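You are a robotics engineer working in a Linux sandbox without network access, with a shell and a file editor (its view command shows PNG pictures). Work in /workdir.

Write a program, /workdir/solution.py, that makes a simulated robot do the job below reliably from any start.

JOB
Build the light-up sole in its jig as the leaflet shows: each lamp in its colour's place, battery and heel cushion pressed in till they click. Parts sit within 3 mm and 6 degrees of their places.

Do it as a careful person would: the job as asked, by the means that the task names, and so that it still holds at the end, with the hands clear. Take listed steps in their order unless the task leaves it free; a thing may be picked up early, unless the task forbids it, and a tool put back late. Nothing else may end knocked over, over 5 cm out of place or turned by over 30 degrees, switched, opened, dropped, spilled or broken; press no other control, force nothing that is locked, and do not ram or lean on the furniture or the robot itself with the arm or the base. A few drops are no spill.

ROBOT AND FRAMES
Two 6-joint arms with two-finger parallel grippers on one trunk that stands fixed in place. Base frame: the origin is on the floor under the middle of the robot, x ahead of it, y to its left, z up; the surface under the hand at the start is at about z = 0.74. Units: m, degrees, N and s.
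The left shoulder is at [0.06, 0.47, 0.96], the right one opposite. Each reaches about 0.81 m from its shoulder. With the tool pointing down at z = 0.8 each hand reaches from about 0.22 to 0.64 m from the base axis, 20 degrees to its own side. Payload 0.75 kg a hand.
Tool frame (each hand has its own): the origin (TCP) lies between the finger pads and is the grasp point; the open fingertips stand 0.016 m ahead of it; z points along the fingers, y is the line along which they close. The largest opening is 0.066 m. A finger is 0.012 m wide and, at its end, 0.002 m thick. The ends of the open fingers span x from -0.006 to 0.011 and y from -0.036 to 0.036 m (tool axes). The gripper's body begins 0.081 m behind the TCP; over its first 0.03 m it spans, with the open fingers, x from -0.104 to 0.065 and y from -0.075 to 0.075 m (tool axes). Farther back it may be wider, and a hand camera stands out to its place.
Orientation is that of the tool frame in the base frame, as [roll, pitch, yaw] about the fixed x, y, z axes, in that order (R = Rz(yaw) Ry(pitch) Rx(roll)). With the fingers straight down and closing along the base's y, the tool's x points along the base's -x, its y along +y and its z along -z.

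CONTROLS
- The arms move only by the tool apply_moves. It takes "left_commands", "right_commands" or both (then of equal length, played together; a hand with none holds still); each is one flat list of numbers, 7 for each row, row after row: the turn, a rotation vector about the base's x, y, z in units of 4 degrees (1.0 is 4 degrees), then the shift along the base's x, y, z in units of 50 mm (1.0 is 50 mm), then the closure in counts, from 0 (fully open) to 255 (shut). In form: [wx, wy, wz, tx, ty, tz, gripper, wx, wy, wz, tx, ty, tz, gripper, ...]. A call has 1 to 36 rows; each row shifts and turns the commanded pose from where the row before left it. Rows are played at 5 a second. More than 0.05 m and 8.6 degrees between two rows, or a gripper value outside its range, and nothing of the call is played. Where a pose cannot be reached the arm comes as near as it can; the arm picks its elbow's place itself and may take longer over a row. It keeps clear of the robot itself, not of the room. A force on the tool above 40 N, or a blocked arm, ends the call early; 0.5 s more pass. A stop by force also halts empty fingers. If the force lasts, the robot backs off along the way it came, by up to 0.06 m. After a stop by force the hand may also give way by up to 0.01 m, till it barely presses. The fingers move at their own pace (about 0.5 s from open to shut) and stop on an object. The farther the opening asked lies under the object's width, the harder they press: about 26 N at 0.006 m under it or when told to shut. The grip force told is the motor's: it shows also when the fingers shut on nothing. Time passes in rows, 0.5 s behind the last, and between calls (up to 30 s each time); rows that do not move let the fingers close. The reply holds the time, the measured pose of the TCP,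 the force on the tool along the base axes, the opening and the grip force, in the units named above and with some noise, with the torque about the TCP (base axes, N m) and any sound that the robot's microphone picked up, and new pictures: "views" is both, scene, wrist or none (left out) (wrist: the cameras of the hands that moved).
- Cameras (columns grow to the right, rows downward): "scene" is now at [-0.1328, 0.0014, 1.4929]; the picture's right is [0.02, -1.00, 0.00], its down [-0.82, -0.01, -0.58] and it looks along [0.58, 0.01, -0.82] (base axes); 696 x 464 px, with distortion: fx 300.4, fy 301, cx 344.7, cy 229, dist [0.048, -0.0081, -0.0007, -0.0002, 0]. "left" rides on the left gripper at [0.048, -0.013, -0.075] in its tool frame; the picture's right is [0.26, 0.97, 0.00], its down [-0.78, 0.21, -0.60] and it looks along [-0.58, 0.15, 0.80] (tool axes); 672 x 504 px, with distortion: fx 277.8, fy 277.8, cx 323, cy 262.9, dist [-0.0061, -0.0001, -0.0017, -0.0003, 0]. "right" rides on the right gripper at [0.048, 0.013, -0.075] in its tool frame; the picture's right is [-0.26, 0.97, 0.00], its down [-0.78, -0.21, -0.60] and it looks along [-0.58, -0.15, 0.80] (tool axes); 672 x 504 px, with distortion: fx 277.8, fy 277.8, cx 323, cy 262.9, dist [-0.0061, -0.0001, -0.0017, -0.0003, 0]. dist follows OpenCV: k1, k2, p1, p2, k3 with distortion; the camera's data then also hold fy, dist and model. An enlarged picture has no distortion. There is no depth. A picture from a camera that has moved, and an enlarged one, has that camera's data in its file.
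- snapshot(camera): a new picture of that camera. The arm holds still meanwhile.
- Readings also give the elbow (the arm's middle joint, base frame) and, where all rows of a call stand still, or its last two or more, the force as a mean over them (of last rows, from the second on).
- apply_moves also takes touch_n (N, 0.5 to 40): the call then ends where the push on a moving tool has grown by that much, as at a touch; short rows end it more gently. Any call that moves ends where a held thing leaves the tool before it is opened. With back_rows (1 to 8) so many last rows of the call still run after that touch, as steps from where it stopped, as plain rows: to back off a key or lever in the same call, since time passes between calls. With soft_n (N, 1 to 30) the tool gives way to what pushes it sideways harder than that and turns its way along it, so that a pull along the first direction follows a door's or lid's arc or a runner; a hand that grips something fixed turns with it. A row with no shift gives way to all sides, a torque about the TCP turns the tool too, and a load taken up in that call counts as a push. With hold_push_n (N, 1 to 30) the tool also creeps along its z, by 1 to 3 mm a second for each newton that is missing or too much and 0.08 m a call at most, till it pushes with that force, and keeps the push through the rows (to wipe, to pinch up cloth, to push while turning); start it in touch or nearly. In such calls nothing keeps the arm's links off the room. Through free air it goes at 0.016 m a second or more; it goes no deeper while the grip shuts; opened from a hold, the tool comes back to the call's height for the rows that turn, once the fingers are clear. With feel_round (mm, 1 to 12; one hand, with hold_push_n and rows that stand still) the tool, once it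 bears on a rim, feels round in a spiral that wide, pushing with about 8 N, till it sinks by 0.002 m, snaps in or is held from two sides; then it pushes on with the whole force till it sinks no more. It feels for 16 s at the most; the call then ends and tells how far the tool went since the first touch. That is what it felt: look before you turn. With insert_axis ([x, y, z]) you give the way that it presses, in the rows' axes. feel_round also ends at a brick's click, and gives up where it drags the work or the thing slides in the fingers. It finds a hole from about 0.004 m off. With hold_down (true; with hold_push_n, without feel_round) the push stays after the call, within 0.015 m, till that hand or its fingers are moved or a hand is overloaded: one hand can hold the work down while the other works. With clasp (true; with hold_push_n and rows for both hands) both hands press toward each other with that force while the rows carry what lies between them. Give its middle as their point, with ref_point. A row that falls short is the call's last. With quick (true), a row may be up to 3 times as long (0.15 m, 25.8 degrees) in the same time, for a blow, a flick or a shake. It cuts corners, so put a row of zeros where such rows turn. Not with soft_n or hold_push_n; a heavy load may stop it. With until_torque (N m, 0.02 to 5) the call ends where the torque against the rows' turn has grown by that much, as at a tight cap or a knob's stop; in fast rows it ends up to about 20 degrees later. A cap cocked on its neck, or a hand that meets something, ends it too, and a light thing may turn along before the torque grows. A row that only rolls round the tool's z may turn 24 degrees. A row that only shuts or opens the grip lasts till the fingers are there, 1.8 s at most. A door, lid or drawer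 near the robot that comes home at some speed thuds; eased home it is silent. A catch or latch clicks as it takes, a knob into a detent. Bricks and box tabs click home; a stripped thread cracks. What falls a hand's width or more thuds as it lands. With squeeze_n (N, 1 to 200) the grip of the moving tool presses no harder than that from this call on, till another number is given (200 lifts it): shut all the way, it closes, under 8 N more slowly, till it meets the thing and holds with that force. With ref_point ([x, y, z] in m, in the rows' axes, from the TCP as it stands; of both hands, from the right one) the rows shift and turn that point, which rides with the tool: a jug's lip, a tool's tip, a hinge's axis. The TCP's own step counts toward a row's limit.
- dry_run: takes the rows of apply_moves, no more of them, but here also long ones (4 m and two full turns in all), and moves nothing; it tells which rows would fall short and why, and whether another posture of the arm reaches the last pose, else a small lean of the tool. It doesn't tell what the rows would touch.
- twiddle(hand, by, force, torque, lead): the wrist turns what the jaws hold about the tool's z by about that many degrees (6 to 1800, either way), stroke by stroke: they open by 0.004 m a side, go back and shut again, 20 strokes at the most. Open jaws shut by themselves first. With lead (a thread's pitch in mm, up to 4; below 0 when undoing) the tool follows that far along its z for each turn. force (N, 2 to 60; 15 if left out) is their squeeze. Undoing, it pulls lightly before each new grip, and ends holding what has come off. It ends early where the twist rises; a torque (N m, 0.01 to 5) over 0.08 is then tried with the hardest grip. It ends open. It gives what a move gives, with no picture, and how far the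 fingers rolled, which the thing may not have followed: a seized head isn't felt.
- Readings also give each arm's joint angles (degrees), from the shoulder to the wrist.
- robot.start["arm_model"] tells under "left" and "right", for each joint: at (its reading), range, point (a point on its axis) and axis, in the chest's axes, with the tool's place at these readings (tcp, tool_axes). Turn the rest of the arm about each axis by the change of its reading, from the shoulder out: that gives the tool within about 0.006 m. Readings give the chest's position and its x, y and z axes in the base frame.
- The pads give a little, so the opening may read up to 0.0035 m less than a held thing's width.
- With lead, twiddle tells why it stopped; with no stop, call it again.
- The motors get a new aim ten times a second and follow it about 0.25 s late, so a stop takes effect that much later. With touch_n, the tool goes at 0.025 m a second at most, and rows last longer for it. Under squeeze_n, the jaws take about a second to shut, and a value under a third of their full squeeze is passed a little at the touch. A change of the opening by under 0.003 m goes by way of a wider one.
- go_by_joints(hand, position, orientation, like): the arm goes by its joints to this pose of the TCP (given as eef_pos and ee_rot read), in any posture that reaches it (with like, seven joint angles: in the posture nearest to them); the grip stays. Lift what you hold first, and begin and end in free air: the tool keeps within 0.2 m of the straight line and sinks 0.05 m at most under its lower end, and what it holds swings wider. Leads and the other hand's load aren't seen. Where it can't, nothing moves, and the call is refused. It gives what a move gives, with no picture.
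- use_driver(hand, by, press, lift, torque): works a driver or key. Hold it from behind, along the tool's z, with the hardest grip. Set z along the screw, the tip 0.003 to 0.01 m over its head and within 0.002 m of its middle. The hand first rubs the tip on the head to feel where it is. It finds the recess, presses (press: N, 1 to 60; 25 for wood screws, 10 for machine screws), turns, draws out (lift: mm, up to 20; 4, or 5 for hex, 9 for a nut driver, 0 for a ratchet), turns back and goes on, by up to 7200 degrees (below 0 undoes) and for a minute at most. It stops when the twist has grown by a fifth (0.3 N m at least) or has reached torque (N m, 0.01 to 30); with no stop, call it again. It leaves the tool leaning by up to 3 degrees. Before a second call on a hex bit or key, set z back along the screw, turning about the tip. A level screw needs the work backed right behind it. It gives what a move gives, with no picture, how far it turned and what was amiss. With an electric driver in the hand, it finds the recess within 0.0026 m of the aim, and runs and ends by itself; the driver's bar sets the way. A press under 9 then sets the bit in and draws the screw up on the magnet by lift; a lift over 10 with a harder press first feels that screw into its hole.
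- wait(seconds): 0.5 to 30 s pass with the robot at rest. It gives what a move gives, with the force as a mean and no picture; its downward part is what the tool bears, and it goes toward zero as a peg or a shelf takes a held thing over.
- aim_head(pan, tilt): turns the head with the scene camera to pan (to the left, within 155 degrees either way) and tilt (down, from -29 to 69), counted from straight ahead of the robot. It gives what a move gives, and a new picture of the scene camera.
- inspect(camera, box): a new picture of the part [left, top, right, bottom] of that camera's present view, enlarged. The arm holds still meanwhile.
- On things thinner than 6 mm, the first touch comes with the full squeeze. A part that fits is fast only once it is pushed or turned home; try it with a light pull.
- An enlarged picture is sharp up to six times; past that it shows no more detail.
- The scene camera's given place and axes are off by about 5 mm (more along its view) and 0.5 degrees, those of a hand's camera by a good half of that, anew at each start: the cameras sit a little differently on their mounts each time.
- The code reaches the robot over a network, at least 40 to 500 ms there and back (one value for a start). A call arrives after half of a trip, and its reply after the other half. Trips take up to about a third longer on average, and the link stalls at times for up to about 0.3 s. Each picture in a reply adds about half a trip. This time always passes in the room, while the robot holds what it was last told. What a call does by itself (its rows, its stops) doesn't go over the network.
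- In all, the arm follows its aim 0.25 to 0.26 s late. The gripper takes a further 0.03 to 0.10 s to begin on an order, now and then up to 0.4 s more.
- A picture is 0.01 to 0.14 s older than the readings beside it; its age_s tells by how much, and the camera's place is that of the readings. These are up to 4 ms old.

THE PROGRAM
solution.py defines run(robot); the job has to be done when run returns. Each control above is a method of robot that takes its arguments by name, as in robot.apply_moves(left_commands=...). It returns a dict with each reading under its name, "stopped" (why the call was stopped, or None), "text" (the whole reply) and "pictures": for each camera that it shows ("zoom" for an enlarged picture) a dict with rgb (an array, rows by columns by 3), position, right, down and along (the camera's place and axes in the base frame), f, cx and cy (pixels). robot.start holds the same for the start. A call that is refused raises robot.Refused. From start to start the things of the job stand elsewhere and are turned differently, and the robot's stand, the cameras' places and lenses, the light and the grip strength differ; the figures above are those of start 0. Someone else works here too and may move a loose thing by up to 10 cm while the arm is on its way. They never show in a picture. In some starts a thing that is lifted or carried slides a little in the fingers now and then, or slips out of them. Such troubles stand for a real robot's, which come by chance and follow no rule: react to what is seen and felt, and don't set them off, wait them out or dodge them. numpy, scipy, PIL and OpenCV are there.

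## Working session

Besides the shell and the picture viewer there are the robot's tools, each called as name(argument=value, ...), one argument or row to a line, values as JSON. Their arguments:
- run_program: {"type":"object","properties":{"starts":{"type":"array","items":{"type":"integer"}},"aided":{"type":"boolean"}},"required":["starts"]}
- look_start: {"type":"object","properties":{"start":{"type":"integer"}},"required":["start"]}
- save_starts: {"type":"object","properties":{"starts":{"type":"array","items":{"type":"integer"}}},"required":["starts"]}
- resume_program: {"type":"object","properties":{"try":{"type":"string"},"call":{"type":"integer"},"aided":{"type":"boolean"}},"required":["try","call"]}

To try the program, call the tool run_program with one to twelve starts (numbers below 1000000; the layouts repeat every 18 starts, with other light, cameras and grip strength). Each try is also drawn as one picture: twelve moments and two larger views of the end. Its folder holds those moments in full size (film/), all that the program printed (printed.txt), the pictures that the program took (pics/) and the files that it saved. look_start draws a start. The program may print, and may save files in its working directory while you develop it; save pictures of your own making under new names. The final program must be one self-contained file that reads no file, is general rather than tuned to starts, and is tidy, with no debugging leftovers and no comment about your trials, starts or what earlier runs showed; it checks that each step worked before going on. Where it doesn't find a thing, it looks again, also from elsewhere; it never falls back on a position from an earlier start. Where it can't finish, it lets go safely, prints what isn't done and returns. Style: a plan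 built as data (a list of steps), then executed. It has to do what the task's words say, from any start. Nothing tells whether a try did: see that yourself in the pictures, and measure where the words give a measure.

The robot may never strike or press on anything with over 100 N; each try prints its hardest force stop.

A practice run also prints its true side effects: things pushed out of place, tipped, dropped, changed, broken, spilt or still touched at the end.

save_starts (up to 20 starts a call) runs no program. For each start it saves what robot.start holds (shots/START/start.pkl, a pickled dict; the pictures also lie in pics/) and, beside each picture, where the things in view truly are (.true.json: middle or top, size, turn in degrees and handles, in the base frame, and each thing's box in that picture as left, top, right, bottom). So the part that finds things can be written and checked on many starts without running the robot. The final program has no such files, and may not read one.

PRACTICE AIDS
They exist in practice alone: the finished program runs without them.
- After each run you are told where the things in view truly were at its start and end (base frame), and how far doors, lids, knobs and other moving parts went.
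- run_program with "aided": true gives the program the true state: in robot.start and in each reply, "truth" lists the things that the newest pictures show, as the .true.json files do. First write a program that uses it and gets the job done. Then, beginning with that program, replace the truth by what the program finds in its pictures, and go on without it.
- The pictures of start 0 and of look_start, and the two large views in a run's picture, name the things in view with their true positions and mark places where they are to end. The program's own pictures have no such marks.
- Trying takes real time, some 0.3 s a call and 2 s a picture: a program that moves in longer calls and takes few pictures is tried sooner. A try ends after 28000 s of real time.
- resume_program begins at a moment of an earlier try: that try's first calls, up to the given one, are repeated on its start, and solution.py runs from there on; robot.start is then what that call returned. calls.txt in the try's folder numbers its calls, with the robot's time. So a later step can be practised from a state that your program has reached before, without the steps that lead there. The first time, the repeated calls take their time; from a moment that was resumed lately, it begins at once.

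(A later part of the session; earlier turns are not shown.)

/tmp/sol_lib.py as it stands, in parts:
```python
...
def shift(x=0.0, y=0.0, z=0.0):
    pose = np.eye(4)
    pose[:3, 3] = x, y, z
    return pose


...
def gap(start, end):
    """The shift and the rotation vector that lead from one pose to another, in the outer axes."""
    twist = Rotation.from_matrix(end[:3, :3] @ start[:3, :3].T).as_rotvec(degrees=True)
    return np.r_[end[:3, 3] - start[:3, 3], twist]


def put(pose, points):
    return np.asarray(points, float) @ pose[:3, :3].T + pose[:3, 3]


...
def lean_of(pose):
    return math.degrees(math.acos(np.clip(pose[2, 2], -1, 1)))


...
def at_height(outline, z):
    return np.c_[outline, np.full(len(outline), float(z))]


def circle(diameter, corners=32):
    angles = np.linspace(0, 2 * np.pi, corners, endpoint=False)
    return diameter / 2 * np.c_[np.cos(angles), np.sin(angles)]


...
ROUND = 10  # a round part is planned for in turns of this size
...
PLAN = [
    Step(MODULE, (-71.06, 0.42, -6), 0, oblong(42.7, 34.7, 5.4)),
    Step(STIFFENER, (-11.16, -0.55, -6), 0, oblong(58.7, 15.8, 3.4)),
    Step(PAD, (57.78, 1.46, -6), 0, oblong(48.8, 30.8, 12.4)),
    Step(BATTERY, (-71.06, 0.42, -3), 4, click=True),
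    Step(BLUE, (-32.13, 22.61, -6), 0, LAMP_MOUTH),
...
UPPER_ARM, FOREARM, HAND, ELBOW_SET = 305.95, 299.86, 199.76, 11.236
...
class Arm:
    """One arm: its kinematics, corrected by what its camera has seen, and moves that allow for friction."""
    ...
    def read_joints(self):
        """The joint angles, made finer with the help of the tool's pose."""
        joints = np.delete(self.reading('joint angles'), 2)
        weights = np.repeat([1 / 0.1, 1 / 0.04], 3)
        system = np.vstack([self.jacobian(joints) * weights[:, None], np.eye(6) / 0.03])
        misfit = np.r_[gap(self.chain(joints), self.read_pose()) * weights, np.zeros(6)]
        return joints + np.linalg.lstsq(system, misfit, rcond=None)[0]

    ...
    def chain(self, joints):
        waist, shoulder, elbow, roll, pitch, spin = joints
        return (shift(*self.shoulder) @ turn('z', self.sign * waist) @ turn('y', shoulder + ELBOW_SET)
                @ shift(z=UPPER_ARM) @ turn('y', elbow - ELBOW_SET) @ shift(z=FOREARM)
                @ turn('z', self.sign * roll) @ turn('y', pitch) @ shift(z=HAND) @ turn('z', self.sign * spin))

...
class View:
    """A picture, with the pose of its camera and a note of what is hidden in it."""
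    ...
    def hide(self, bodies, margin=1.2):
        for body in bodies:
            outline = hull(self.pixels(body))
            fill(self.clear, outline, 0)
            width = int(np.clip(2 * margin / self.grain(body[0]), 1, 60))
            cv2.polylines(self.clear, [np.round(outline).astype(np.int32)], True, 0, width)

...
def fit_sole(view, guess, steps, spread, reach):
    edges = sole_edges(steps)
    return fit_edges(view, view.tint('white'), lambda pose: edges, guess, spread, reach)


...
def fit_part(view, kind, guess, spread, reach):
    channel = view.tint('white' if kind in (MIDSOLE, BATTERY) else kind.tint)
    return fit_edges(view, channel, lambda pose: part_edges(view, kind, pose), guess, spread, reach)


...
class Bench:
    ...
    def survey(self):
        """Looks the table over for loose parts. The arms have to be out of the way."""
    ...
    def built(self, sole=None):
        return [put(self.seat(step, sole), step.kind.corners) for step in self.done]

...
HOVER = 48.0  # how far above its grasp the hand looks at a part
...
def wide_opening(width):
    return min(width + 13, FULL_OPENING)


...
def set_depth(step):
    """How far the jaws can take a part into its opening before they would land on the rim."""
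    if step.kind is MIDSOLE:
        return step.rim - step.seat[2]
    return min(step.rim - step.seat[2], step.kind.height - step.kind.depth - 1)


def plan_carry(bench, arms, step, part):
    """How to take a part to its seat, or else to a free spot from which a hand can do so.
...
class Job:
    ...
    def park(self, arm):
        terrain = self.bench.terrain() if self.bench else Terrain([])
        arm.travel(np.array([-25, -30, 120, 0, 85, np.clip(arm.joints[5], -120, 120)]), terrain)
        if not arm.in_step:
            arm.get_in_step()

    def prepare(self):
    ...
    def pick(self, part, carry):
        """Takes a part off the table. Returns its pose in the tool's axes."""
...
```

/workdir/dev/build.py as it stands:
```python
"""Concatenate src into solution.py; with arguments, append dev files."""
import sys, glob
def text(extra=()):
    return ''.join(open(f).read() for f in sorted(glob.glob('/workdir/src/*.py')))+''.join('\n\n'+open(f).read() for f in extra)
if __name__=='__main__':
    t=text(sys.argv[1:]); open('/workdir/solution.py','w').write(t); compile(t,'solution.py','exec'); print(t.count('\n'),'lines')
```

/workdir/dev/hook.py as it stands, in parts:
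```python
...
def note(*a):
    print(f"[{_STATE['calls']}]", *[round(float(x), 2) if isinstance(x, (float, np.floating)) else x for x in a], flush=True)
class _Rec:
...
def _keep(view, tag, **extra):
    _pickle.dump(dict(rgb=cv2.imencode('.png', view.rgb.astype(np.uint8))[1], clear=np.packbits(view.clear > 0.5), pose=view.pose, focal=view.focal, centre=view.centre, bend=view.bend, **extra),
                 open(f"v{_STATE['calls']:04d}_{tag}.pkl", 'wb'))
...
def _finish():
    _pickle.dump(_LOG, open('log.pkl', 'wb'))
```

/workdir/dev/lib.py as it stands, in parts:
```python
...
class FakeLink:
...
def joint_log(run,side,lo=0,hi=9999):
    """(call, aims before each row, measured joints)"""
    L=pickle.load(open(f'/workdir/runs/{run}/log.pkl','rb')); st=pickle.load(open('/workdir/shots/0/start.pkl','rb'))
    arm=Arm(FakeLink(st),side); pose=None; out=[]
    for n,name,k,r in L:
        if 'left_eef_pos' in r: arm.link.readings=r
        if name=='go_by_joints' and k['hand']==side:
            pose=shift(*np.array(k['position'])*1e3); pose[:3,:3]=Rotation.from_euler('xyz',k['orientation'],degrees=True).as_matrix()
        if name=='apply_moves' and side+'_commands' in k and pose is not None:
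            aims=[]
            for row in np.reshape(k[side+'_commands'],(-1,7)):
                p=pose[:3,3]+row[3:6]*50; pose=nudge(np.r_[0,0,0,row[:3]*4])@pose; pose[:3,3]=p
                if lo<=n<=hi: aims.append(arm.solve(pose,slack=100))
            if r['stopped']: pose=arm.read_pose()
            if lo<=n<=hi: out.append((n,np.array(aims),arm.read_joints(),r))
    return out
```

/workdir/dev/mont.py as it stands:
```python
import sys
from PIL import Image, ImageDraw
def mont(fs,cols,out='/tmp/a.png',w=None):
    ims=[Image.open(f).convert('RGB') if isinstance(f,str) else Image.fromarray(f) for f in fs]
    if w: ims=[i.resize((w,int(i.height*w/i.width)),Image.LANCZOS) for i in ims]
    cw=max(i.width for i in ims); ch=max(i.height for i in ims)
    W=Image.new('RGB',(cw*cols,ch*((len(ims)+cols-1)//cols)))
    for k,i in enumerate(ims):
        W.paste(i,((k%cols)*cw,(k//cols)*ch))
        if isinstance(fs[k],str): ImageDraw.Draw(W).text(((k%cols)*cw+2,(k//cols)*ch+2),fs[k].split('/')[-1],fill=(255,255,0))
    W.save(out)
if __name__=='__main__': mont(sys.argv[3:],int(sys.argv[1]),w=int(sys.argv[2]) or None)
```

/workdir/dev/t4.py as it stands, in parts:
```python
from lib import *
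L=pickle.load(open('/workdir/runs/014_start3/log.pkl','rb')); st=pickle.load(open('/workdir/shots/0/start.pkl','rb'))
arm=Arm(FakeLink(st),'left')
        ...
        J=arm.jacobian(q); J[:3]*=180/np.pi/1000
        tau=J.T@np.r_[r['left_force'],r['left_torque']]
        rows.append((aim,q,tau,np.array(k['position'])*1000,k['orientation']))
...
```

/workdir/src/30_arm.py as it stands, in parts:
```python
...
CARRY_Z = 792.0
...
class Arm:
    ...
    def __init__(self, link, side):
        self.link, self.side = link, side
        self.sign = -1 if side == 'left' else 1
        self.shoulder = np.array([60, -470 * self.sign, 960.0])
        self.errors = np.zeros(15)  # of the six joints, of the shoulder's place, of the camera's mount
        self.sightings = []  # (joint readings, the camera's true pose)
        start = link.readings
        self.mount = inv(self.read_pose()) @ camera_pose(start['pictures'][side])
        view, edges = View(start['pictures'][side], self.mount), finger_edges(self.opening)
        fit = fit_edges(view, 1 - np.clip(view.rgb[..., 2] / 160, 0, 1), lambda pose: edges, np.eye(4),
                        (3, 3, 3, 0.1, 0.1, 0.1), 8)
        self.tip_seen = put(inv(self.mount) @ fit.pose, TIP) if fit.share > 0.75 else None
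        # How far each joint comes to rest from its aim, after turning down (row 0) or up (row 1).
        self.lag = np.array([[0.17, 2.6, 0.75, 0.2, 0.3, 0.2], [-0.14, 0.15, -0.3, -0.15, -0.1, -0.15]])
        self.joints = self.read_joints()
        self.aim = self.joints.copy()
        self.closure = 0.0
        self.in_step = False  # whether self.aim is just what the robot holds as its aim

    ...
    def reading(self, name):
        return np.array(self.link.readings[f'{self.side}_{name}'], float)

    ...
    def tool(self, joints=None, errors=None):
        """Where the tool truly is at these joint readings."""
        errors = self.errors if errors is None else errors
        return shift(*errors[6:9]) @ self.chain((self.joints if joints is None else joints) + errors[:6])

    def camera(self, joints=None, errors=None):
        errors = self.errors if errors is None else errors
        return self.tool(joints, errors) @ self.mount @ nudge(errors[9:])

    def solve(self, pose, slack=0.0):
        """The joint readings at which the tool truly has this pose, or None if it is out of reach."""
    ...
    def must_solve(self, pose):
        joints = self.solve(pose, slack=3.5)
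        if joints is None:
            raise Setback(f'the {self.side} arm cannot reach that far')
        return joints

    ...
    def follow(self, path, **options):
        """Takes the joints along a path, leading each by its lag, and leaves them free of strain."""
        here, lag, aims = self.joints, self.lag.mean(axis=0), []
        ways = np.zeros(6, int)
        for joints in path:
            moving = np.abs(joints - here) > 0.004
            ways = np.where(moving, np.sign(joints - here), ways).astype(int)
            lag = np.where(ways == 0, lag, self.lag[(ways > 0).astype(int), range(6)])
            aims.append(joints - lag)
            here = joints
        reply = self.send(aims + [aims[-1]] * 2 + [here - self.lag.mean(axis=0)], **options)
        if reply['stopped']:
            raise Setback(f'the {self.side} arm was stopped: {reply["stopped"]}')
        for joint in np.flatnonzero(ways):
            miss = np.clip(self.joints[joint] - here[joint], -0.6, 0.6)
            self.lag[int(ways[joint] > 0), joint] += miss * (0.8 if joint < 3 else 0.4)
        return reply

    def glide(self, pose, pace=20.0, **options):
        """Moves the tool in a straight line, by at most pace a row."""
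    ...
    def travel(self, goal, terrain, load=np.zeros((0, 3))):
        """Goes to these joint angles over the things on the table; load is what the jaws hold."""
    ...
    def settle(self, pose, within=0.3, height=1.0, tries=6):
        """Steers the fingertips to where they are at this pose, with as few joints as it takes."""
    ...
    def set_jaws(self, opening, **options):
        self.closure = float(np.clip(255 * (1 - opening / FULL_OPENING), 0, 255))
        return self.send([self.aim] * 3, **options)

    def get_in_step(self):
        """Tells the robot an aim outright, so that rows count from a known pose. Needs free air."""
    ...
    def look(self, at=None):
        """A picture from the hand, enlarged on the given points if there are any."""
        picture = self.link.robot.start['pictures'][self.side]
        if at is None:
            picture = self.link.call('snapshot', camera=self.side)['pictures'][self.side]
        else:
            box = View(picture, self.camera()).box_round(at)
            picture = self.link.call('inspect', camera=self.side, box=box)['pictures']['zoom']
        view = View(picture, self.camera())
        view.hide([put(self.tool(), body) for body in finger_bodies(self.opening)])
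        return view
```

```bash
cd /workdir; python3 -c "
import pickle,numpy as np
np.set_printoptions(precision=2,suppress=True,linewidth=200)
o=pickle.load(open('runs/014_start3/out.pkl','rb'))
A,Q,T,P,O=pickle.load(open('/tmp/aq.pkl','rb'))
print(len(o),len(A))
for i,(j,aim,q,t,f) in enumerate(o):
    if j in (0,5) or (j==4): print(j,round(aim[j],2),round(q[j],2),q-aim,f,P[i])
"
```

```text
196 196
4 58.32 58.21 [ 0.02  0.99  0.52  0.07 -0.11 -0.17] [-7.   4.7  0.8] [572.38 101.5  849.2 ]
4 58.42 58.27 [ 0.01  0.99  0.49  0.07 -0.15 -0.16] [-7.8  2.7  0.9] [572.05 101.59 849.12]
4 58.52 58.51 [-0.01  0.97  0.53 -0.17 -0.01  0.02] [-11.4   5.4  -0.8] [571.72 101.68 849.03]
4 58.62 58.59 [-0.02  1.01  0.44 -0.17 -0.02  0.03] [-10.2   5.4  -0.7] [571.4  101.77 848.95]
4 58.72 58.59 [-0.02  1.01  0.44 -0.17 -0.12  0.03] [ 4.  -1.7  1.2] [571.07 101.86 848.86]
4 58.82 58.59 [-0.02  1.02  0.45 -0.17 -0.23  0.03] [ 3.7 -2.   0.8] [570.75 101.95 848.78]
4 58.92 58.59 [-0.01  1.    0.51 -0.16 -0.33  0.02] [ 4.6 -2.8  0.8] [570.42 102.04 848.7 ]
4 58.82 58.59 [-0.02  1.    0.52 -0.16 -0.23  0.02] [ 3.4 -1.3  0.4] [570.75 101.95 848.78]
4 58.72 58.59 [-0.02  1.01  0.53 -0.16 -0.13  0.01] [ 2.6 -1.6  1.1] [571.07 101.86 848.86]
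4 58.62 58.53 [-0.01  1.01  0.55 -0.16 -0.09  0.01] [ 3.1 -1.3  0.8] [571.4  101.77 848.95]
4 58.52 58.59 [-0.02  1.01  0.53 -0.16  0.07  0.01] [-11.7   6.2  -1.1] [571.72 101.68 849.03]
4 58.42 58.61 [-0.01  1.03  0.46 -0.16  0.19  0.02] [-12.6   6.5  -0.5] [572.05 101.59 849.12]
4 58.32 58.61 [-0.02  1.02  0.46 -0.16  0.3   0.02] [-9.6  5.2  0.6] [572.38 101.5  849.2 ]
4 58.22 58.6 [-0.01  1.02  0.44 -0.18  0.38 -0.  ] [-9.4  5.3  0.4] [572.7  101.42 849.29]
4 58.12 58.59 [-0.01  1.02  0.43 -0.18  0.47 -0.  ] [-9.1  4.5  1.3] [573.03 101.33 849.37]
4 58.02 58.61 [-0.01  1.05  0.36 -0.18  0.59  0.01] [-14.1   6.6  -0.2] [573.36 101.24 849.46]
4 57.92 58.5 [-0.01  1.06  0.32 -0.15  0.58  0.23] [-12.1   7.1   0.4] [573.68 101.15 849.55]
4 57.82 58.49 [-0.    1.06  0.3  -0.15  0.68  0.23] [-11.1   6.2   0.9] [574.01 101.06 849.63]
4 57.72 57.94 [ 0.01  1.07  0.23 -0.18  0.22 -0.  ] [0.3 0.4 1.7] [574.33 100.98 849.72]
4 57.62 57.91 [ 0.01  1.05  0.29 -0.18  0.29 -0.01] [0.8 0.6 1.5] [574.66 100.89 849.81]
4 57.52 57.93 [ 0.01  1.08  0.23 -0.16  0.42 -0.07] [-6.4  4.2  0.9] [574.99 100.81 849.9 ]
4 57.62 57.92 [ 0.01  1.08  0.23 -0.15  0.3  -0.07] [-6.5  3.7  0.6] [574.66 100.89 849.81]
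4 57.72 57.89 [ 0.02  1.08  0.22 -0.15  0.18 -0.06] [-6.1  4.2  0.6] [574.33 100.98 849.72]
4 57.82 57.79 [ 0.02  1.08  0.3  -0.15 -0.03 -0.07] [10.  -6.3  2.5] [574.01 101.06 849.63]
4 57.92 57.78 [ 0.03  1.08  0.31 -0.04 -0.13 -0.15] [ 1.1 -0.5  1.2] [573.68 101.15 849.55]
4 58.02 57.78 [ 0.03  1.09  0.31 -0.04 -0.24 -0.15] [ 0.5 -1.1  0.4] [573.36 101.24 849.46]
4 58.12 57.8 [ 0.01  1.1   0.52  0.02 -0.32 -0.2 ] [11.8 -6.5  2. ] [573.03 101.33 849.37]
4 58.22 58.11 [ 0.03  1.12  0.54 -0.26 -0.11  0.03] [-10.9   6.7  -0.7] [572.7  101.42 849.29]
0 28.98 28.93 [-0.05  1.21  0.24 -0.55  0.1   0.32] [-3.7  2.6 -0.3] [572.38 100.97 849.29]
0 29.03 28.95 [-0.08  1.2   0.24 -0.56  0.1   0.33] [-3.9  1.9 -0.6] [572.06 100.52 849.29]
0 29.08 29.08 [-0.    1.21  0.25 -0.56  0.09  0.43] [1.3 0.  0.5] [571.74 100.07 849.29]
0 29.13 29.09 [-0.04  1.21  0.26 -0.56  0.09  0.43] [ 2.2 -0.3  0.6] [571.41  99.63 849.29]
0 29.18 29.1 [-0.08  1.21  0.25 -0.55  0.11  0.12] [-2.9  1.2  0. ] [571.09  99.18 849.29]
0 29.23 29.21 [-0.02  1.22  0.26 -0.55  0.11  0.12] [ 3.4 -0.2  0.5] [570.77  98.74 849.29]
0 29.28 29.21 [-0.07  1.22  0.25 -0.54  0.1   0.12] [0.1 1.6 0.3] [570.44  98.29 849.29]
0 29.23 29.21 [-0.02  1.22  0.25 -0.54  0.1   0.12] [-1.3  0.1  0.9] [570.77  98.74 849.29]
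0 29.18 29.22 [ 0.04  1.22  0.25 -0.54  0.1   0.12] [ 6.2 -3.1  0.8] [571.09  99.18 849.29]
0 29.13 29.22 [ 0.09  1.23  0.25 -0.54  0.1   0.12] [-6.1  3.8 -0.3] [571.41  99.63 849.29]
0 29.08 29.21 [ 0.13  1.22  0.26 -0.48  0.09  0.01] [ 0.8 -1.3 -0.1] [571.74 100.07 849.29]
0 29.03 29.2 [ 0.17  1.23  0.24 -0.47  0.26  0.33] [-14.3   8.   -0.8] [572.06 100.52 849.29]
0 28.98 29.2 [ 0.22  1.22  0.23 -0.47  0.26  0.33] [-9.9  4.4 -0.8] [572.38 100.97 849.29]
0 28.93 29.17 [ 0.24  1.22  0.22 -0.48  0.26  0.32] [-1.8  1.1  0.4] [572.7  101.42 849.29]
0 28.88 29.14 [ 0.26  1.23  0.23 -0.46  0.25  0.34] [-2.7  1.2 -0.8] [573.03 101.86 849.29]
0 28.83 29.04 [ 0.21  1.25  0.15 -0.46  0.38  0.31] [-16.2   8.3  -0.8] [573.35 102.31 849.29]
0 28.78 28.96 [ 0.18  1.22  0.15 -0.47  0.39  0.33] [-12.9   6.2   0.7] [573.67 102.76 849.29]
0 28.73 28.96 [ 0.23  1.21  0.13 -0.47  0.39  0.33] [-11.    5.8   0. ] [573.99 103.21 849.29]
0 28.68 28.91 [ 0.23  1.21  0.13 -0.44  0.38  0.22] [-3.1  1.3  0.3] [574.31 103.66 849.29]
0 28.63 28.82 [ 0.19  1.24  0.08 -0.42  0.41  0.16] [-5.2  2.4 -0.4] [574.63 104.1  849.29]
0 28.58 28.78 [ 0.2   1.24  0.21 -0.44  0.09  0.13] [10.5 -6.2  1. ] [574.95 104.55 849.29]
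0 28.63 28.77 [ 0.14  1.25  0.25 -0.38  0.02  0.11] [10.4 -5.   0.8] [574.63 104.1  849.29]
0 28.68 28.77 [ 0.09  1.22  0.34 -0.37 -0.03  0.13] [ 6.2 -2.4  0.5] [574.31 103.66 849.29]
0 28.73 28.77 [ 0.04  1.21  0.35 -0.39 -0.02  0.2 ] [ 2.4 -0.3  0.9] [573.99 103.21 849.29]
0 28.78 28.77 [-0.01  1.23  0.33 -0.38 -0.13  0.23] [11.8 -6.3  0.7] [573.67 102.76 849.29]
0 28.83 28.77 [-0.06  1.24  0.34 -0.38 -0.13  0.23] [11.  -5.9  0.7] [573.35 102.31 849.29]
0 28.88 28.79 [-0.09  1.23  0.11 -0.28  0.34  0.21] [ 3.7 -0.2  0.9] [573.03 101.86 849.29]
0 28.93 28.8 [-0.13  1.23  0.16 -0.28  0.11  0.21] [11.3 -5.1  1.2] [572.7  101.42 849.29]
5 107.69 107.8 [-0.12  1.25  0.17 -0.28  0.11  0.11] [ 9.9 -4.7  0.8] [572.7  101.42 849.29]
5 107.79 107.79 [-0.11  1.23  0.24 -0.28  0.08  0.01] [ 8.5 -4.7  0.9] [572.7  101.42 849.29]
5 107.89 107.79 [-0.1   1.25  0.24 -0.28  0.07 -0.09] [ 8.8 -3.9  1.7] [572.7  101.42 849.29]
5 107.99 107.79 [-0.1   1.25  0.25 -0.28  0.07 -0.19] [ 8.3 -3.7  1.4] [572.7  101.42 849.29]
5 108.09 108.31 [-0.09  1.26  0.26 -0.28  0.08  0.22] [-3.9  2.9 -0.4] [572.7  101.42 849.29]
5 108.19 108.32 [-0.07  1.26  0.25 -0.29  0.07  0.13] [-5.1  1.1  0.6] [572.7  101.42 849.29]
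5 108.09 108.32 [-0.07  1.25  0.25 -0.29  0.07  0.23] [-3.5  2.3 -0.8] [572.7  101.42 849.29]
5 107.99 108.32 [-0.06  1.26  0.25 -0.29  0.07  0.33] [-2.3  2.3 -0.4] [572.7  101.42 849.29]
5 107.89 107.81 [-0.05  1.26  0.24 -0.24  0.07 -0.08] [ 3.5 -2.   0.5] [572.7  101.42 849.29]
5 107.79 107.81 [-0.05  1.26  0.25 -0.24  0.08  0.02] [ 3.8 -2.1  0.7] [572.7  101.42 849.29]
5 107.69 107.81 [-0.04  1.26  0.26 -0.24  0.08  0.12] [ 3.8 -2.   0.6] [572.7  101.42 849.29]
5 107.59 107.8 [-0.04  1.27  0.26 -0.24  0.08  0.22] [ 3.1 -2.2  0. ] [572.7  101.42 849.29]
5 107.49 107.78 [-0.06  1.23  0.33 -0.18  0.06  0.3 ] [ 3.6 -1.3 -0.2] [572.7  101.42 849.29]
5 107.39 107.23 [-0.06  1.24  0.33 -0.13  0.06 -0.16] [ 4.3 -2.5  0.6] [572.7  101.42 849.29]
5 107.29 107.23 [-0.05  1.24  0.34 -0.13  0.06 -0.06] [ 4.  -2.9  0.7] [572.7  101.42 849.29]
5 107.19 107.23 [-0.05  1.25  0.34 -0.16  0.06  0.05] [ 3.7 -1.   1.1] [572.7  101.42 849.29]
5 107.09 107.23 [-0.05  1.24  0.35 -0.16  0.07  0.15] [ 3.5 -1.3  0.3] [572.7  101.42 849.29]
5 106.99 107.23 [-0.05  1.25  0.36 -0.16  0.07  0.24] [ 2.8 -1.4  1.1] [572.7  101.42 849.29]
5 107.09 107.23 [-0.05  1.25  0.36 -0.15  0.1   0.14] [ 2.8 -1.5 -0.5] [572.7  101.42 849.29]
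5 107.19 107.23 [-0.05  1.25  0.36 -0.15  0.09  0.04] [ 3.8 -1.  -0.6] [572.7  101.42 849.29]
5 107.29 107.23 [-0.05  1.25  0.36 -0.15  0.09 -0.06] [ 2.4 -1.5  0.6] [572.7  101.42 849.29]
5 107.39 107.22 [-0.04  1.23  0.43 -0.15  0.07 -0.16] [ 2.2 -0.5  0.8] [572.7  101.42 849.29]
5 107.49 107.21 [-0.06  1.23  0.43 -0.09  0.07 -0.28] [ 2.6 -0.2  0.2] [572.7  101.42 849.29]
5 107.59 107.21 [-0.06  1.23  0.43 -0.09  0.07 -0.38] [ 2.  -0.9  0.6] [572.7  101.42 849.29]
```

```bash
cd /workdir/dev; cat > t6.py <<'E'
from lib import *
L=pickle.load(open('/workdir/runs/014_start3/log.pkl','rb')); st=pickle.load(open('/workdir/shots/0/start.pkl','rb'))
arm=Arm(FakeLink(st),'left')
rows=[]
for n,name,k,r in L:
    if name=='go_by_joints' and k['hand']=='left' and n>6:
        arm.link.readings=r; q=arm.read_joints(); aim=np.delete(k['like'],2)
        rows.append((aim,q,np.r_[r['left_force'],r['left_torque']],np.array(k['position'])*1000,k['orientation']))
A,Q,F,P,O=map(np.array,zip(*rows))
def wj(q):
    f=lambda q: put(arm.chain(q),(0,0,-HAND))
    return np.array([f(q+s)-f(q) for s in np.eye(6)[:3]/100]).T*100*180/np.pi/1000
T=np.array([wj(q).T@f[:3] for q,f in zip(Q,F)])
E=np.radians(Q-A)
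for j in range(3):
    c=np.polyfit(E[:,j],T[:,j],1); print(j,c,np.std(T[:,j]-np.polyval(c,E[:,j])),np.std(T[:,j]))
for i in list(range(0,60))+list(range(172,196)): print(i,(Q[i]-A[i]),T[i],F[i,3:],P[i],np.radians(O[i])*100)
pickle.dump((A,Q,F,P,O,T),open('/tmp/aq.pkl','wb'))
E
python3 t6.py
```

```text
0 [73.86 -0.05] 0.31249567719278004 0.324308114890559
1 [112.12  -2.63] 0.35290768436717906 1.3190868508626956
2 [41.21 -0.22] 0.9700679237927379 0.9773073391714314
0 [-0.15  0.92  0.3  -0.14  0.16  0.04] [-0.38 -0.82  1.58] [-0.15 -0.21  0.11] [572.28 101.65 846.55] [-302.52  -49.82 -161.42]
1 [-0.13  0.68  0.31 -0.16 -0.03  0.02] [-0.3  -1.58 -1.65] [ 0.12  0.22 -0.11] [571.84 101.89 843.82] [-302.97  -49.63 -161.21]
2 [-0.12  0.44  0.32 -0.14 -0.13  0.02] [-0.78 -1.81  0.06] [-0.06 -0.2   0.08] [571.39 102.14 841.09] [-303.41  -49.43 -161.  ]
3 [-0.12  0.18  0.72 -0.07 -0.42 -0.08] [-0.03 -1.97 -1.65] [ 0.17  0.19 -0.13] [570.93 102.4  838.36] [-303.85  -49.24 -160.79]
4 [-0.11  0.36  0.76 -0.04 -0.19 -0.18] [-0.18 -1.73  1.2 ] [-0.01 -0.29  0.05] [570.46 102.66 835.63] [-304.3   -49.04 -160.58]
5 [-0.09  0.41  0.75 -0.04 -0.1  -0.16] [-0.44 -1.59  1.34] [-0.08 -0.22  0.1 ] [569.98 102.92 832.91] [-304.74  -48.84 -160.37]
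6 [-0.1   0.42  0.63 -0.04 -0.01 -0.15] [-0.08 -2.07  0.63] [ 0.04  0.05 -0.03] [569.49 103.19 830.19] [-305.18  -48.64 -160.17]
7 [-0.1   0.45  0.65 -0.04 -0.03 -0.16] [-0.1  -1.55  1.16] [-0.06 -0.26  0.09] [568.99 103.47 827.47] [-305.62  -48.44 -159.96]
8 [-0.08  0.37  0.64 -0.03 -0.01 -0.15] [-0.42 -2.4  -0.05] [ 0.13  0.16 -0.11] [568.48 103.75 824.75] [-306.05  -48.24 -159.76]
9 [-0.08  0.37  0.6  -0.04 -0.03 -0.15] [ 0.04 -1.95  0.07] [ 0.03 -0.16  0.06] [567.95 104.04 822.04] [-306.49  -48.04 -159.56]
10 [-0.06  0.27  0.64 -0.03 -0.11 -0.17] [-0.23 -2.24 -0.2 ] [ 0.03 -0.05  0.01] [567.42 104.33 819.33] [-306.93  -47.84 -159.36]
11 [-0.08  0.22  0.62  0.05 -0.24 -0.28] [-0.06 -2.68 -1.26] [ 0.2   0.19 -0.1 ] [566.88 104.63 816.62] [-307.36  -47.64 -159.16]
12 [-0.08  0.49  0.63  0.05 -0.25 -0.28] [ 0.04 -1.3  -0.21] [-0.06 -0.18  0.09] [567.42 104.33 819.33] [-306.93  -47.84 -159.36]
13 [-0.08  0.74  0.45  0.03  0.2  -0.09] [-0.04 -2.13  1.18] [-0.13 -0.22  0.13] [567.95 104.04 822.04] [-306.49  -48.04 -159.56]
14 [-0.08  1.02  0.43  0.06 -0.1  -0.36] [-0.25 -0.25 -1.31] [ 0.14  0.2  -0.12] [568.48 103.75 824.75] [-306.05  -48.24 -159.76]
15 [-0.07  1.26  0.45  0.04  0.02 -0.35] [0.6  0.09 1.19] [-0.13 -0.22  0.07] [568.99 103.47 827.47] [-305.62  -48.44 -159.96]
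16 [-0.07  1.51  0.42  0.03  0.18 -0.28] [-0.25  0.17  1.55] [-0.16 -0.2   0.14] [569.49 103.19 830.19] [-305.18  -48.64 -160.17]
17 [-0.06  1.77  0.09 -0.09  0.56 -0.09] [0.18 0.41 1.75] [-0.15 -0.21  0.1 ] [569.98 102.92 832.91] [-304.74  -48.84 -160.37]
18 [-0.06  2.01  0.12 -0.04  0.21 -0.07] [-0.18  1.62 -1.09] [ 0.17  0.18 -0.17] [570.46 102.66 835.63] [-304.3   -49.04 -160.58]
19 [-0.07  2.23  0.13 -0.15  0.28  0.02] [-0.17  1.73  1.15] [-0.02 -0.28  0.08] [570.93 102.4  838.36] [-303.85  -49.24 -160.79]
20 [-0.06  2.47  0.14 -0.14  0.08  0.02] [-0.34  1.84 -1.15] [ 0.04  0.21 -0.08] [571.39 102.14 841.09] [-303.41  -49.43 -161.  ]
21 [-0.05  2.7   0.14 -0.17  0.1   0.03] [-0.4   2.59 -0.21] [-0.05  0.03 -0.01] [571.84 101.89 843.82] [-302.97  -49.63 -161.21]
22 [-0.05  2.93  0.13 -0.26  0.31  0.11] [0.14 2.98 1.57] [-0.19 -0.19  0.06] [572.28 101.65 846.55] [-302.52  -49.82 -161.42]
23 [-0.05  3.17  0.13 -0.16  0.28  0.03] [-0.32  2.68  0.11] [ 0.12  0.06 -0.04] [572.7  101.42 849.29] [-302.08  -50.02 -161.63]
24 [-0.05  3.24  0.12 -0.15  0.37  0.03] [-0.04  3.4   0.59] [ 0.02 -0.13  0.01] [573.12 101.18 852.02] [-301.63  -50.21 -161.85]
25 [-0.06  3.16  0.1  -0.07  0.38 -0.  ] [0.43 3.09 0.13] [ 0.09  0.   -0.01] [573.53 100.96 854.76] [-301.19  -50.4  -162.06]
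26 [-0.06  2.88  0.32 -0.06 -0.07 -0.18] [ 0.    3.09 -0.93] [ 0.11  0.22 -0.09] [573.93 100.74 857.5 ] [-300.74  -50.59 -162.28]
27 [-0.05  3.1   0.34 -0.09 -0.   -0.2 ] [-0.22  3.79  1.47] [-0.17 -0.24  0.13] [574.31 100.53 860.25] [-300.29  -50.79 -162.5 ]
28 [-0.04  3.21  0.3  -0.15  0.17 -0.17] [-0.11  3.61  1.42] [-0.02 -0.23  0.1 ] [574.69 100.32 862.99] [-299.84  -50.98 -162.72]
29 [-0.03  3.31  0.25 -0.13  0.4  -0.17] [0.12 3.17 1.73] [-0.05 -0.19  0.1 ] [575.05 100.12 865.74] [-299.39  -51.16 -162.94]
30 [-0.03  3.09  0.26 -0.29  0.19  0.31] [-0.21  3.49  0.68] [ 0.03  0.14 -0.05] [575.41  99.92 868.49] [-298.94  -51.35 -163.16]
31 [-0.04  3.18  0.23 -0.24  0.31  0.23] [-0.04  3.71  1.57] [-0.06 -0.23  0.08] [575.75  99.73 871.24] [-298.48  -51.54 -163.38]
32 [-0.04  2.92  0.31 -0.24 -0.01  0.14] [-0.31  3.85  0.28] [-0.04  0.06  0.04] [576.09  99.55 873.99] [-298.03  -51.73 -163.61]
33 [-0.05  2.97  0.32 -0.17 -0.01  0.12] [-0.2   2.67 -1.03] [ 0.18  0.2  -0.12] [576.41  99.37 876.74] [-297.58  -51.91 -163.83]
34 [-0.04  3.13  0.35 -0.15 -0.    0.13] [-0.37  3.51  1.14] [-0.09 -0.22  0.14] [576.72  99.2  879.5 ] [-297.12  -52.09 -164.06]
35 [-0.02  3.28  0.33 -0.15  0.1   0.12] [0.45 3.39 1.72] [-0.09 -0.22  0.1 ] [577.02  99.03 882.25] [-296.66  -52.28 -164.29]
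36 [-0.04  2.78  0.34 -0.05  0.06  0.04] [-0.54  3.37 -0.94] [ 0.2   0.23 -0.08] [576.72  99.2  879.5 ] [-297.12  -52.09 -164.06]
37 [-0.04  2.52  0.33 -0.06  0.08  0.02] [-0.27  3.02  0.3 ] [-0.02  0.1  -0.06] [576.41  99.37 876.74] [-297.58  -51.91 -163.83]
38 [-0.03  2.25  0.34 -0.08 -0.11  0.02] [-0.39  1.83 -0.9 ] [ 0.12  0.25 -0.06] [576.09  99.55 873.99] [-298.03  -51.73 -163.61]
39 [-0.05  1.99  0.62 -0.34 -0.31  0.02] [0.02 1.71 0.84] [-0.15 -0.18  0.11] [575.75  99.73 871.24] [-298.48  -51.54 -163.38]
40 [-0.02  1.71  0.65 -0.15 -0.48 -0.09] [-0.04  1.12 -1.15] [ 0.11  0.23 -0.12] [575.41  99.92 868.49] [-298.94  -51.35 -163.16]
41 [-0.02  1.47  0.61 -0.24 -0.02  0.11] [-0.3   0.36  0.55] [ 0.07  0.26 -0.11] [575.05 100.12 865.74] [-299.39  -51.16 -162.94]
42 [-0.02  1.25  0.53 -0.25 -0.1   0.12] [ 0.68 -0.09  1.03] [-0.1  -0.27  0.08] [574.69 100.32 862.99] [-299.84  -50.98 -162.72]
43 [-0.01  1.    0.53 -0.25 -0.11  0.12] [-0.44 -0.82 -1.07] [ 0.15  0.2  -0.1 ] [574.31 100.53 860.25] [-300.29  -50.79 -162.5 ]
44 [-0.02  0.75  0.51 -0.06 -0.12  0.1 ] [ 0.1  -1.19  0.21] [ 0.06 -0.07  0.02] [573.93 100.74 857.5 ] [-300.74  -50.59 -162.28]
45 [-0.02  0.51  0.54 -0.05 -0.3  -0.17] [-0.41 -1.63 -1.34] [ 0.02  0.22 -0.11] [573.53 100.96 854.76] [-301.19  -50.4  -162.06]
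46 [ 0.01  0.39  0.55 -0.08 -0.01 -0.09] [-0.19 -2.18  0.2 ] [ 0.05  0.09 -0.03] [573.12 101.18 852.02] [-301.63  -50.21 -161.85]
47 [-0.01  0.41  0.52 -0.08 -0.03 -0.09] [-0.38 -1.46  0.65] [-0.02 -0.13  0.09] [572.7  101.42 849.29] [-302.08  -50.02 -161.63]
48 [-0.01  0.42  0.32 -0.08 -0.03 -0.09] [ 0.09 -1.94 -0.08] [-0.09 -0.21  0.13] [571.94 101.84 848.05] [-302.44  -49.86 -161.46]
49 [-0.01  0.45  0.25 -0.09 -0.03 -0.18] [-0.17 -1.91 -1.76] [ 0.14  0.14 -0.06] [571.18 102.26 846.82] [-302.79  -49.71 -161.29]
50 [-0.01  0.47  0.31 -0.05 -0.11 -0.29] [ 0.61 -1.97 -1.7 ] [ 0.18  0.16 -0.07] [570.41 102.69 845.59] [-303.15  -49.55 -161.13]
51 [-0.02  0.49  0.49  0.05 -0.36 -0.47] [-0.24 -1.93 -1.3 ] [ 0.09  0.1  -0.02] [569.63 103.11 844.37] [-303.5   -49.4  -160.96]
52 [-0.01  0.59  0.34  0.04  0.21 -0.49] [ 0.51 -1.74  0.94] [-0.03 -0.24  0.06] [568.85 103.54 843.14] [-303.85  -49.24 -160.79]
53 [-0.01  0.59  0.2   0.04  0.07 -0.18] [ 0.54 -1.26 -1.33] [ 0.07  0.27 -0.09] [568.07 103.97 841.93] [-304.21  -49.08 -160.62]
54 [-0.03  0.62  0.24  0.02 -0.03 -0.19] [ 0.05 -1.55  0.05] [-0.08 -0.24  0.12] [567.29 104.41 840.71] [-304.56  -48.92 -160.46]
55 [-0.01  0.6   0.36  0.03 -0.1  -0.29] [ 0.23 -1.74 -1.82] [ 0.13  0.23 -0.17] [566.5  104.84 839.5 ] [-304.91  -48.76 -160.29]
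56 [-0.02  0.62  0.16  0.05 -0.02 -0.27] [ 0.09 -1.51  0.02] [-0.1  -0.22  0.08] [565.71 105.28 838.29] [-305.26  -48.6  -160.13]
57 [-0.02  0.63  0.24  0.04 -0.09 -0.38] [-0.45 -1.88 -1.71] [ 0.14  0.24 -0.13] [564.91 105.72 837.08] [-305.62  -48.44 -159.96]
58 [-0.02  0.68  0.53  0.06 -0.11 -0.46] [ 0.18 -0.92  0.44] [-0.05 -0.1   0.08] [565.71 105.28 838.29] [-305.26  -48.6  -160.13]
59 [-0.02  0.67  0.71  0.06  0.06 -0.46] [-0.57 -1.29  1.73] [-0.11 -0.23  0.13] [566.5  104.84 839.5 ] [-304.91  -48.76 -160.29]
172 [-0.12  1.25  0.17 -0.28  0.11  0.11] [-0.37  0.1  -1.13] [ 0.06  0.22 -0.14] [572.7  101.42 849.29] [-302.17  -50.04 -161.44]
173 [-0.11  1.23  0.24 -0.28  0.08  0.01] [ 0.01 -0.02 -1.06] [ 0.1   0.21 -0.14] [572.7  101.42 849.29] [-302.27  -50.06 -161.24]
174 [-0.1   1.25  0.24 -0.28  0.07 -0.09] [-0.47 -0.48 -1.28] [ 0.1   0.18 -0.1 ] [572.7  101.42 849.29] [-302.36  -50.08 -161.04]
175 [-0.1   1.25  0.25 -0.28  0.07 -0.19] [-0.43 -0.34 -1.15] [ 0.07  0.2  -0.05] [572.7  101.42 849.29] [-302.46  -50.1  -160.84]
176 [-0.09  1.26  0.26 -0.28  0.08  0.22] [-0.37 -0.01  0.51] [ 0.   -0.11  0.02] [572.7  101.42 849.29] [-302.55  -50.12 -160.65]
177 [-0.07  1.26  0.25 -0.29  0.07  0.13] [ 0.85 -0.59  0.24] [ 0.   -0.07 -0.02] [572.7  101.42 849.29] [-302.65  -50.14 -160.45]
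178 [-0.07  1.25  0.25 -0.29  0.07  0.23] [-0.18  0.24  0.58] [-0.05 -0.11  0.04] [572.7  101.42 849.29] [-302.55  -50.12 -160.65]
179 [-0.06  1.26  0.25 -0.29  0.07  0.33] [-0.51  0.07  0.37] [ 0.   -0.1   0.01] [572.7  101.42 849.29] [-302.46  -50.1  -160.84]
180 [-0.05  1.26  0.24 -0.24  0.07 -0.08] [ 0.03 -0.08 -0.48] [ 0.1  -0.03  0.03] [572.7  101.42 849.29] [-302.36  -50.08 -161.04]
181 [-0.05  1.26  0.25 -0.24  0.08  0.02] [ 0.   -0.18 -0.56] [ 0.07  0.02 -0.02] [572.7  101.42 849.29] [-302.27  -50.06 -161.24]
182 [-0.04  1.26  0.26 -0.24  0.08  0.12] [-0.05 -0.13 -0.53] [ 0.01  0.   -0.03] [572.7  101.42 849.29] [-302.17  -50.04 -161.44]
183 [-0.04  1.27  0.26 -0.24  0.08  0.22] [ 0.24  0.19 -0.31] [ 0.05  0.01 -0.02] [572.7  101.42 849.29] [-302.08  -50.02 -161.63]
184 [-0.06  1.23  0.33 -0.18  0.06  0.3 ] [-0.34  0.3  -0.26] [0.1  0.01 0.01] [572.7  101.42 849.29] [-301.98  -50.   -161.83]
185 [-0.06  1.24  0.33 -0.13  0.06 -0.16] [ 0.06 -0.09 -0.59] [ 0.07 -0.01 -0.01] [572.7  101.42 849.29] [-301.89  -49.98 -162.03]
186 [-0.05  1.24  0.34 -0.13  0.06 -0.06] [ 0.34 -0.15 -0.61] [ 0.07  0.   -0.01] [572.7  101.42 849.29] [-301.8   -49.95 -162.23]
187 [-0.05  1.25  0.34 -0.16  0.06  0.05] [-0.51 -0.44 -0.63] [ 0.08  0.02 -0.01] [572.7  101.42 849.29] [-301.7   -49.93 -162.42]
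188 [-0.05  1.24  0.35 -0.16  0.07  0.15] [-0.31  0.01 -0.39] [0.07 0.01 0.  ] [572.7  101.42 849.29] [-301.61  -49.91 -162.62]
189 [-0.05  1.25  0.36 -0.16  0.07  0.24] [-0.07 -0.47 -0.58] [ 0.09  0.   -0.01] [572.7  101.42 849.29] [-301.51  -49.89 -162.82]
190 [-0.05  1.25  0.36 -0.15  0.1   0.14] [-0.02  0.44 -0.12] [ 0.13  0.01 -0.01] [572.7  101.42 849.29] [-301.61  -49.91 -162.62]
191 [-0.05  1.25  0.36 -0.15  0.09  0.04] [-0.54  0.53 -0.14] [ 0.1  -0.02 -0.04] [572.7  101.42 849.29] [-301.7   -49.93 -162.42]
192 [-0.05  1.25  0.36 -0.15  0.09 -0.06] [ 0.09 -0.2  -0.41] [ 0.09 -0.05 -0.01] [572.7  101.42 849.29] [-301.8   -49.95 -162.23]
193 [-0.04  1.23  0.43 -0.15  0.07 -0.16] [-0.35 -0.34 -0.41] [ 0.1  -0.01  0.01] [572.7  101.42 849.29] [-301.89  -49.98 -162.03]
194 [-0.06  1.23  0.43 -0.09  0.07 -0.28] [-0.61  0.   -0.26] [ 0.09 -0.04  0.04] [572.7  101.42 849.29] [-301.98  -50.   -161.83]
195 [-0.06  1.23  0.43 -0.09  0.07 -0.38] [-0.1  -0.23 -0.36] [0.04 0.   0.01] [572.7  101.42 849.29] [-302.08  -50.02 -161.63]
```

```bash
cd /workdir; python3 - <<'E'
import re
s=open('src/30_arm.py').read()
s=s.replace("""        # How far each joint comes to rest from its aim, after turning down (row 0) or up (row 1).
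        self.lag = np.array([[0.17, 2.6, 0.75, 0.2, 0.3, 0.2], [-0.14, 0.15, -0.3, -0.15, -0.1, -0.15]])
""","""        # How far each joint comes to rest from its aim, after turning down (row 0) or up (row 1).
        self.lag = np.array([[0.19, 2.7, 0.7, 0.0, 0.25, 0.1], [-0.08, 0.4, 0.1, -0.2, -0.1, -0.1]])
""")
s=s.replace("""        for joint in np.flatnonzero(ways):
            miss = np.clip(self.joints[joint] - here[joint], -0.6, 0.6)
            self.lag[int(ways[joint] > 0), joint] += miss * (0.8 if joint < 3 else 0.4)
""","")
s=s.replace("""        view = View(picture, self.camera())
        view.hide(""","""        self.joints = self.read_joints()
        view = View(picture, self.camera())
        view.hide(""")
open('src/30_arm.py','w').write(s)
E
cat > dev/x5.py <<'E'
def run(robot):
    try: _run(_Rec(robot))
    except Exception: _tb.print_exc()
    _finish()
def _run(robot):
    job = Job(robot); job.prepare(); b = job.bench
    for step in (PLAN[8],):
      for attempt in range(5):
        b.survey()
        plans = [(plan_carry(b, job.arms, step, p), p) for p in b.loose if p.kind is step.kind]
        (carry, final), part = min((x for x in plans if x[0][0]), key=lambda x: x[0][0].cost + 5 * (not x[0][1]))
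        arm, hold, width = carry.grasp; kind = step.kind
        note('PLAN', kind.name, arm.side, final, carry.cost, width, 'tilt', 180 - lean_of(hold), arm.solve(carry.start @ hold), arm.solve(carry.end @ hold))
        try: held = job.pick(part, carry)
        except Setback as e: print(e); job.park(arm); continue
        terrain = b.terrain(without=part); load = put(held, kind.corners)
        up = shift(z=CARRY_Z + 1 - carry.end[2, 3])
        arm.travel(arm.must_solve(up @ carry.end @ hold), terrain, load)
        if not final:
            arm.glide(shift(z=5) @ carry.end @ inv(held)); arm.settle(shift(z=4) @ carry.end @ inv(held), 2, 2, 2)
            arm.glide(shift(z=0) @ carry.end @ inv(held), pace=3); note('down', arm.settle(carry.end @ inv(held), 2, 0.6, 2))
            arm.set_jaws(wide_opening(width)); arm.glide(shift(z=HOVER) @ arm.tool()); job.park(arm); continue
        rel = inv(b.sole) @ carry.end; sole = b.sole; depth = set_depth(step)
        def measure():
            nonlocal held, sole
            v = arm.look(put(sole @ rel, at_height(circle(130, 8), 8))); _keep(v, 'hover', held=held, tool=arm.tool(), kind=kind.name, sole=sole, done=len(b.done))
            f = fit_part(v, kind, arm.tool() @ held, (2, 2, 1, 2, 2, 0.01 if kind.repeat == ROUND else 3), 2); a = (f.share, gap(arm.tool() @ held, f.pose))
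            held = inv(arm.tool()) @ f.pose
            v.hide([put(f.pose, kind.corners)] + b.built(sole))
            f = fit_sole(v, sole, [s for s in PLAN if not any(s is d for d in b.done)], (3, 3, 1.5, .5, .5, 1), 2.5); note('   seen', *a, f.share, gap(sole @ rel, f.pose @ rel)[:3])
            sole = f.pose
        def where(): return gap(sole @ rel, arm.tool() @ held) - (0, 0, depth, 0, 0, 0)
        arm.glide(shift(z=depth + 10) @ sole @ rel @ inv(held)); measure()
        rng = np.random.default_rng(1)
        for trial, d in enumerate((0, 0, 0, 0, 0.5, 0.5, 0.5, 0.5, 1, 1, 1, 1, 1.5, 1.5, 1.5, 2, 2, 2.5)):
            a = rng.uniform(0, 6.28); off = shift(abs(d) * np.cos(a), abs(d) * np.sin(a))
            goal = off @ sole @ rel @ inv(held)
            arm.settle(shift(z=depth + 4) @ goal, 0.6, 1.5, 3); w0 = where()
            try:
                arm.glide(shift(z=depth - 3) @ goal, pace=2); w1 = where()
                arm.glide(shift(z=depth - 5.5) @ goal, pace=2)
            except Setback as e: print(e)
            note('TRIAL', off[:2, 3], 'pre', w0[:3], 'rim', w1[:3], 'end', where(), arm.reading('force'))
            try: arm.glide(shift(z=8 - where()[2]) @ arm.tool(), pace=4)
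            except Setback as e: print(e)
            if not arm.in_step: arm.get_in_step()
            measure()
        goal = sole @ rel @ inv(held)
        arm.settle(shift(z=depth + 3) @ goal, 0.5, 1.5, 2); arm.glide(goal, pace=2); note('last', where())
        arm.set_jaws(width + 5); arm.glide(shift(z=40) @ arm.tool())
        b.done.append(step); job.park(arm); break
E
python3 dev/build.py dev/hook.py dev/x5.py
```

```text
1128 lines
```

run_program(
  starts=[3],
)

```text
start 3: the program ran to its end; ended at 319 s after 181 calls; force stops 0; side effects: none; picture: runs/015_start3/film.png
truly, at the start (base frame, m): flasher module middle [0.421, 0.102, 0.745], turned 93.0 degrees; sole stiffener middle [0.321, 0.323, 0.747], turned 24.0 degrees; forefoot pad middle [0.474, 0.218, 0.747], turned -115.0 degrees; lamp capsule middle [0.356, -0.269, 0.747], turned -108.0 degrees; lamp capsule middle [0.447, -0.206, 0.747], turned -166.0 degrees; lamp capsule middle [0.337, -0.081, 0.747], turned -168.0 degrees; lamp capsule middle [0.478, -0.171, 0.747], turned -153.0 degrees; lamp capsule middle [0.366, -0.232, 0.747], turned -45.0 degrees; midsole middle [0.582, -0.268, 0.748], turned -107.0 degrees; flasher battery middle [0.388, 0.339, 0.745], turned -71.0 degrees; heel cushion middle [0.636, 0.217, 0.745], turned -136.0 degrees; outsole middle [0.555, 0.03, 0.755], turned -90.0 degrees
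truly, at the end (base frame, m): flasher module middle [0.421, 0.102, 0.745], turned 93.0 degrees; sole stiffener middle [0.321, 0.323, 0.747], turned 24.0 degrees; forefoot pad middle [0.474, 0.218, 0.747], turned -115.0 degrees; lamp capsule middle [0.356, -0.269, 0.747], turned -108.0 degrees; lamp capsule middle [0.523, 0.019, 0.766], turned 36.0 degrees; lamp capsule middle [0.447, -0.206, 0.747], turned -166.0 degrees; lamp capsule middle [0.337, -0.081, 0.747], turned -168.0 degrees; lamp capsule middle [0.478, -0.171, 0.747], turned -153.0 degrees; lamp capsule middle [0.366, -0.232, 0.747], turned -45.0 degrees; midsole middle [0.582, -0.268, 0.748], turned -107.0 degrees; flasher battery middle [0.388, 0.339, 0.745], turned -71.0 degrees; heel cushion middle [0.636, 0.217, 0.745], turned -136.0 degrees
9 -0.97  0.3   0.13  0.31] [-9.6 -6.8  0.1]
[98]    seen 1.0 [-0.07 -0.04 -0.16 -0.17  0.05  0.  ] 0.99 [ 0.01 -0.26 -0.2 ]
[103] TRIAL [-0.42  0.27] pre [1.04 0.24 5.34] rim [ 0.86  0.08 -1.14] end [ 1.18  1.02 -1.75  0.3  -0.    0.03] [8.  8.6 3.8]
[105]    seen 1.0 [-0.32  0.22 -0.19  0.32  0.25 -0.  ] 0.99 [0.16 0.26 0.29]
[110] TRIAL [-0.95 -0.3 ] pre [-0.2  -2.76 -1.26] rim [ 0.03 -1.28 -1.57] end [ 0.37 -0.08 -1.61  0.12 -0.28  0.1 ] [-11.1 -11.4   0.8]
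[112]    seen 1.0 [ 0.03 -0.06 -0.06 -0.21 -0.15 -0.  ] 0.99 [-0.13 -0.04 -0.28]
[117] TRIAL [0.99 0.17] pre [ 0.76 -1.51  2.65] rim [ 3.17  1.19 -1.41] end [ 1.31  1.79 -2.14  0.45 -0.03  0.31] [-9.9 -9.8 -0.4]
[119]    seen 1.0 [-0.09 -0.01 -0.03  0.01  0.   -0.  ] 0.99 [ 1.05  0.77 -0.09]
[124] TRIAL [ 0.02 -1.  ] pre [1.1  0.01 5.12] rim [ 1.07 -1.09 -1.31] end [ 0.74 -0.77 -1.36  0.26 -0.    0.12] [-11.7 -11.7  -0.3]
[126]    seen 0.94 [-0.01  0.05 -0.14  0.12  0.04 -0.  ] 1.0 [-0.19  0.19 -0.05]
[131] TRIAL [-0.97 -0.24] pre [ 0.82 -1.18  4.67] rim [ 0.98 -0.87 -1.31] end [ 1.54  0.31 -1.79  0.43 -0.11 -0.04] [13.9 11.8  3. ]
[133]    seen 0.94 [-0.   -0.04 -0.09 -0.1  -0.09 -0.  ] 1.0 [0.03 0.01 0.09]
[138] TRIAL [-0.72  1.32] pre [-0.68  1.16  6.23] rim [1.22 1.55 1.19] end [ 0.73  1.4  -2.51  0.13 -0.21  0.13] [-12.6 -11.5  -0.1]
[140]    seen 0.97 [-0.04 -0.02 -0.21  0.   -0.02  0.  ] 0.99 [0.15 0.08 0.2 ]
[145] TRIAL [ 0.36 -1.46] pre [ 0.15 -2.03  1.92] rim [ 1.05 -2.13 -1.3 ] end [ 1.8  -0.68 -1.29  0.33 -0.19  0.06] [ 7.3  6.4 -0.4]
[147]    seen 0.97 [0.06 0.02 0.06 0.07 0.1  0.  ] 1.0 [ 0.14 -0.39 -0.29]
[152] TRIAL [-0.49  1.42] pre [0.44 1.6  5.5 ] rim [ 0.75  0.99 -1.96] end [ 0.19  2.65 -4.89  0.31 -0.06 -0.13] [ 4.   3.1 -1.4]
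[154]    seen 0.97 [-0.08 -0.09 -0.55 -0.16 -0.1   0.  ] 0.99 [-0.06  0.03  0.01]
[159] TRIAL [-1.91  0.58] pre [-2.39 -0.5  -0.52] rim [-1.28 -0.31 -2.9 ] end [-0.43  1.26 -2.79  0.26 -0.06 -0.01] [-1.   0.2  0.1]
[161]    seen 0.82 [-0.09  0.04 -0.36  0.16  0.09 -0.  ] 0.99 [-0.3   0.05  0.01]
[166] TRIAL [1.33 1.49] pre [4.12 1.63 7.61] rim [ 3.48  1.02 -1.99] end [ 3.11  1.68 -0.94  0.43 -0.05  0.18] [-13.3 -12.4   1.4]
[168]    seen 1.0 [0.1  0.06 0.21 0.03 0.1  0.  ] 0.99 [0.31 0.13 0.07]
[173] TRIAL [-2.05  1.43] pre [-2.79 -0.2  -2.15] rim [-0.26  1.16 -0.7 ] end [-1.52  2.2  -3.47  0.11  0.18  0.24] [-11.1  -9.8  -0.1]
[175]    seen 0.86 [-0.1  -0.09 -0.19 -0.08 -0.01  0.  ] 0.98 [-0.95 -0.13  0.07]
[178] last [ 2.5   1.03 -2.47  0.32 -0.26 -0.11]
```

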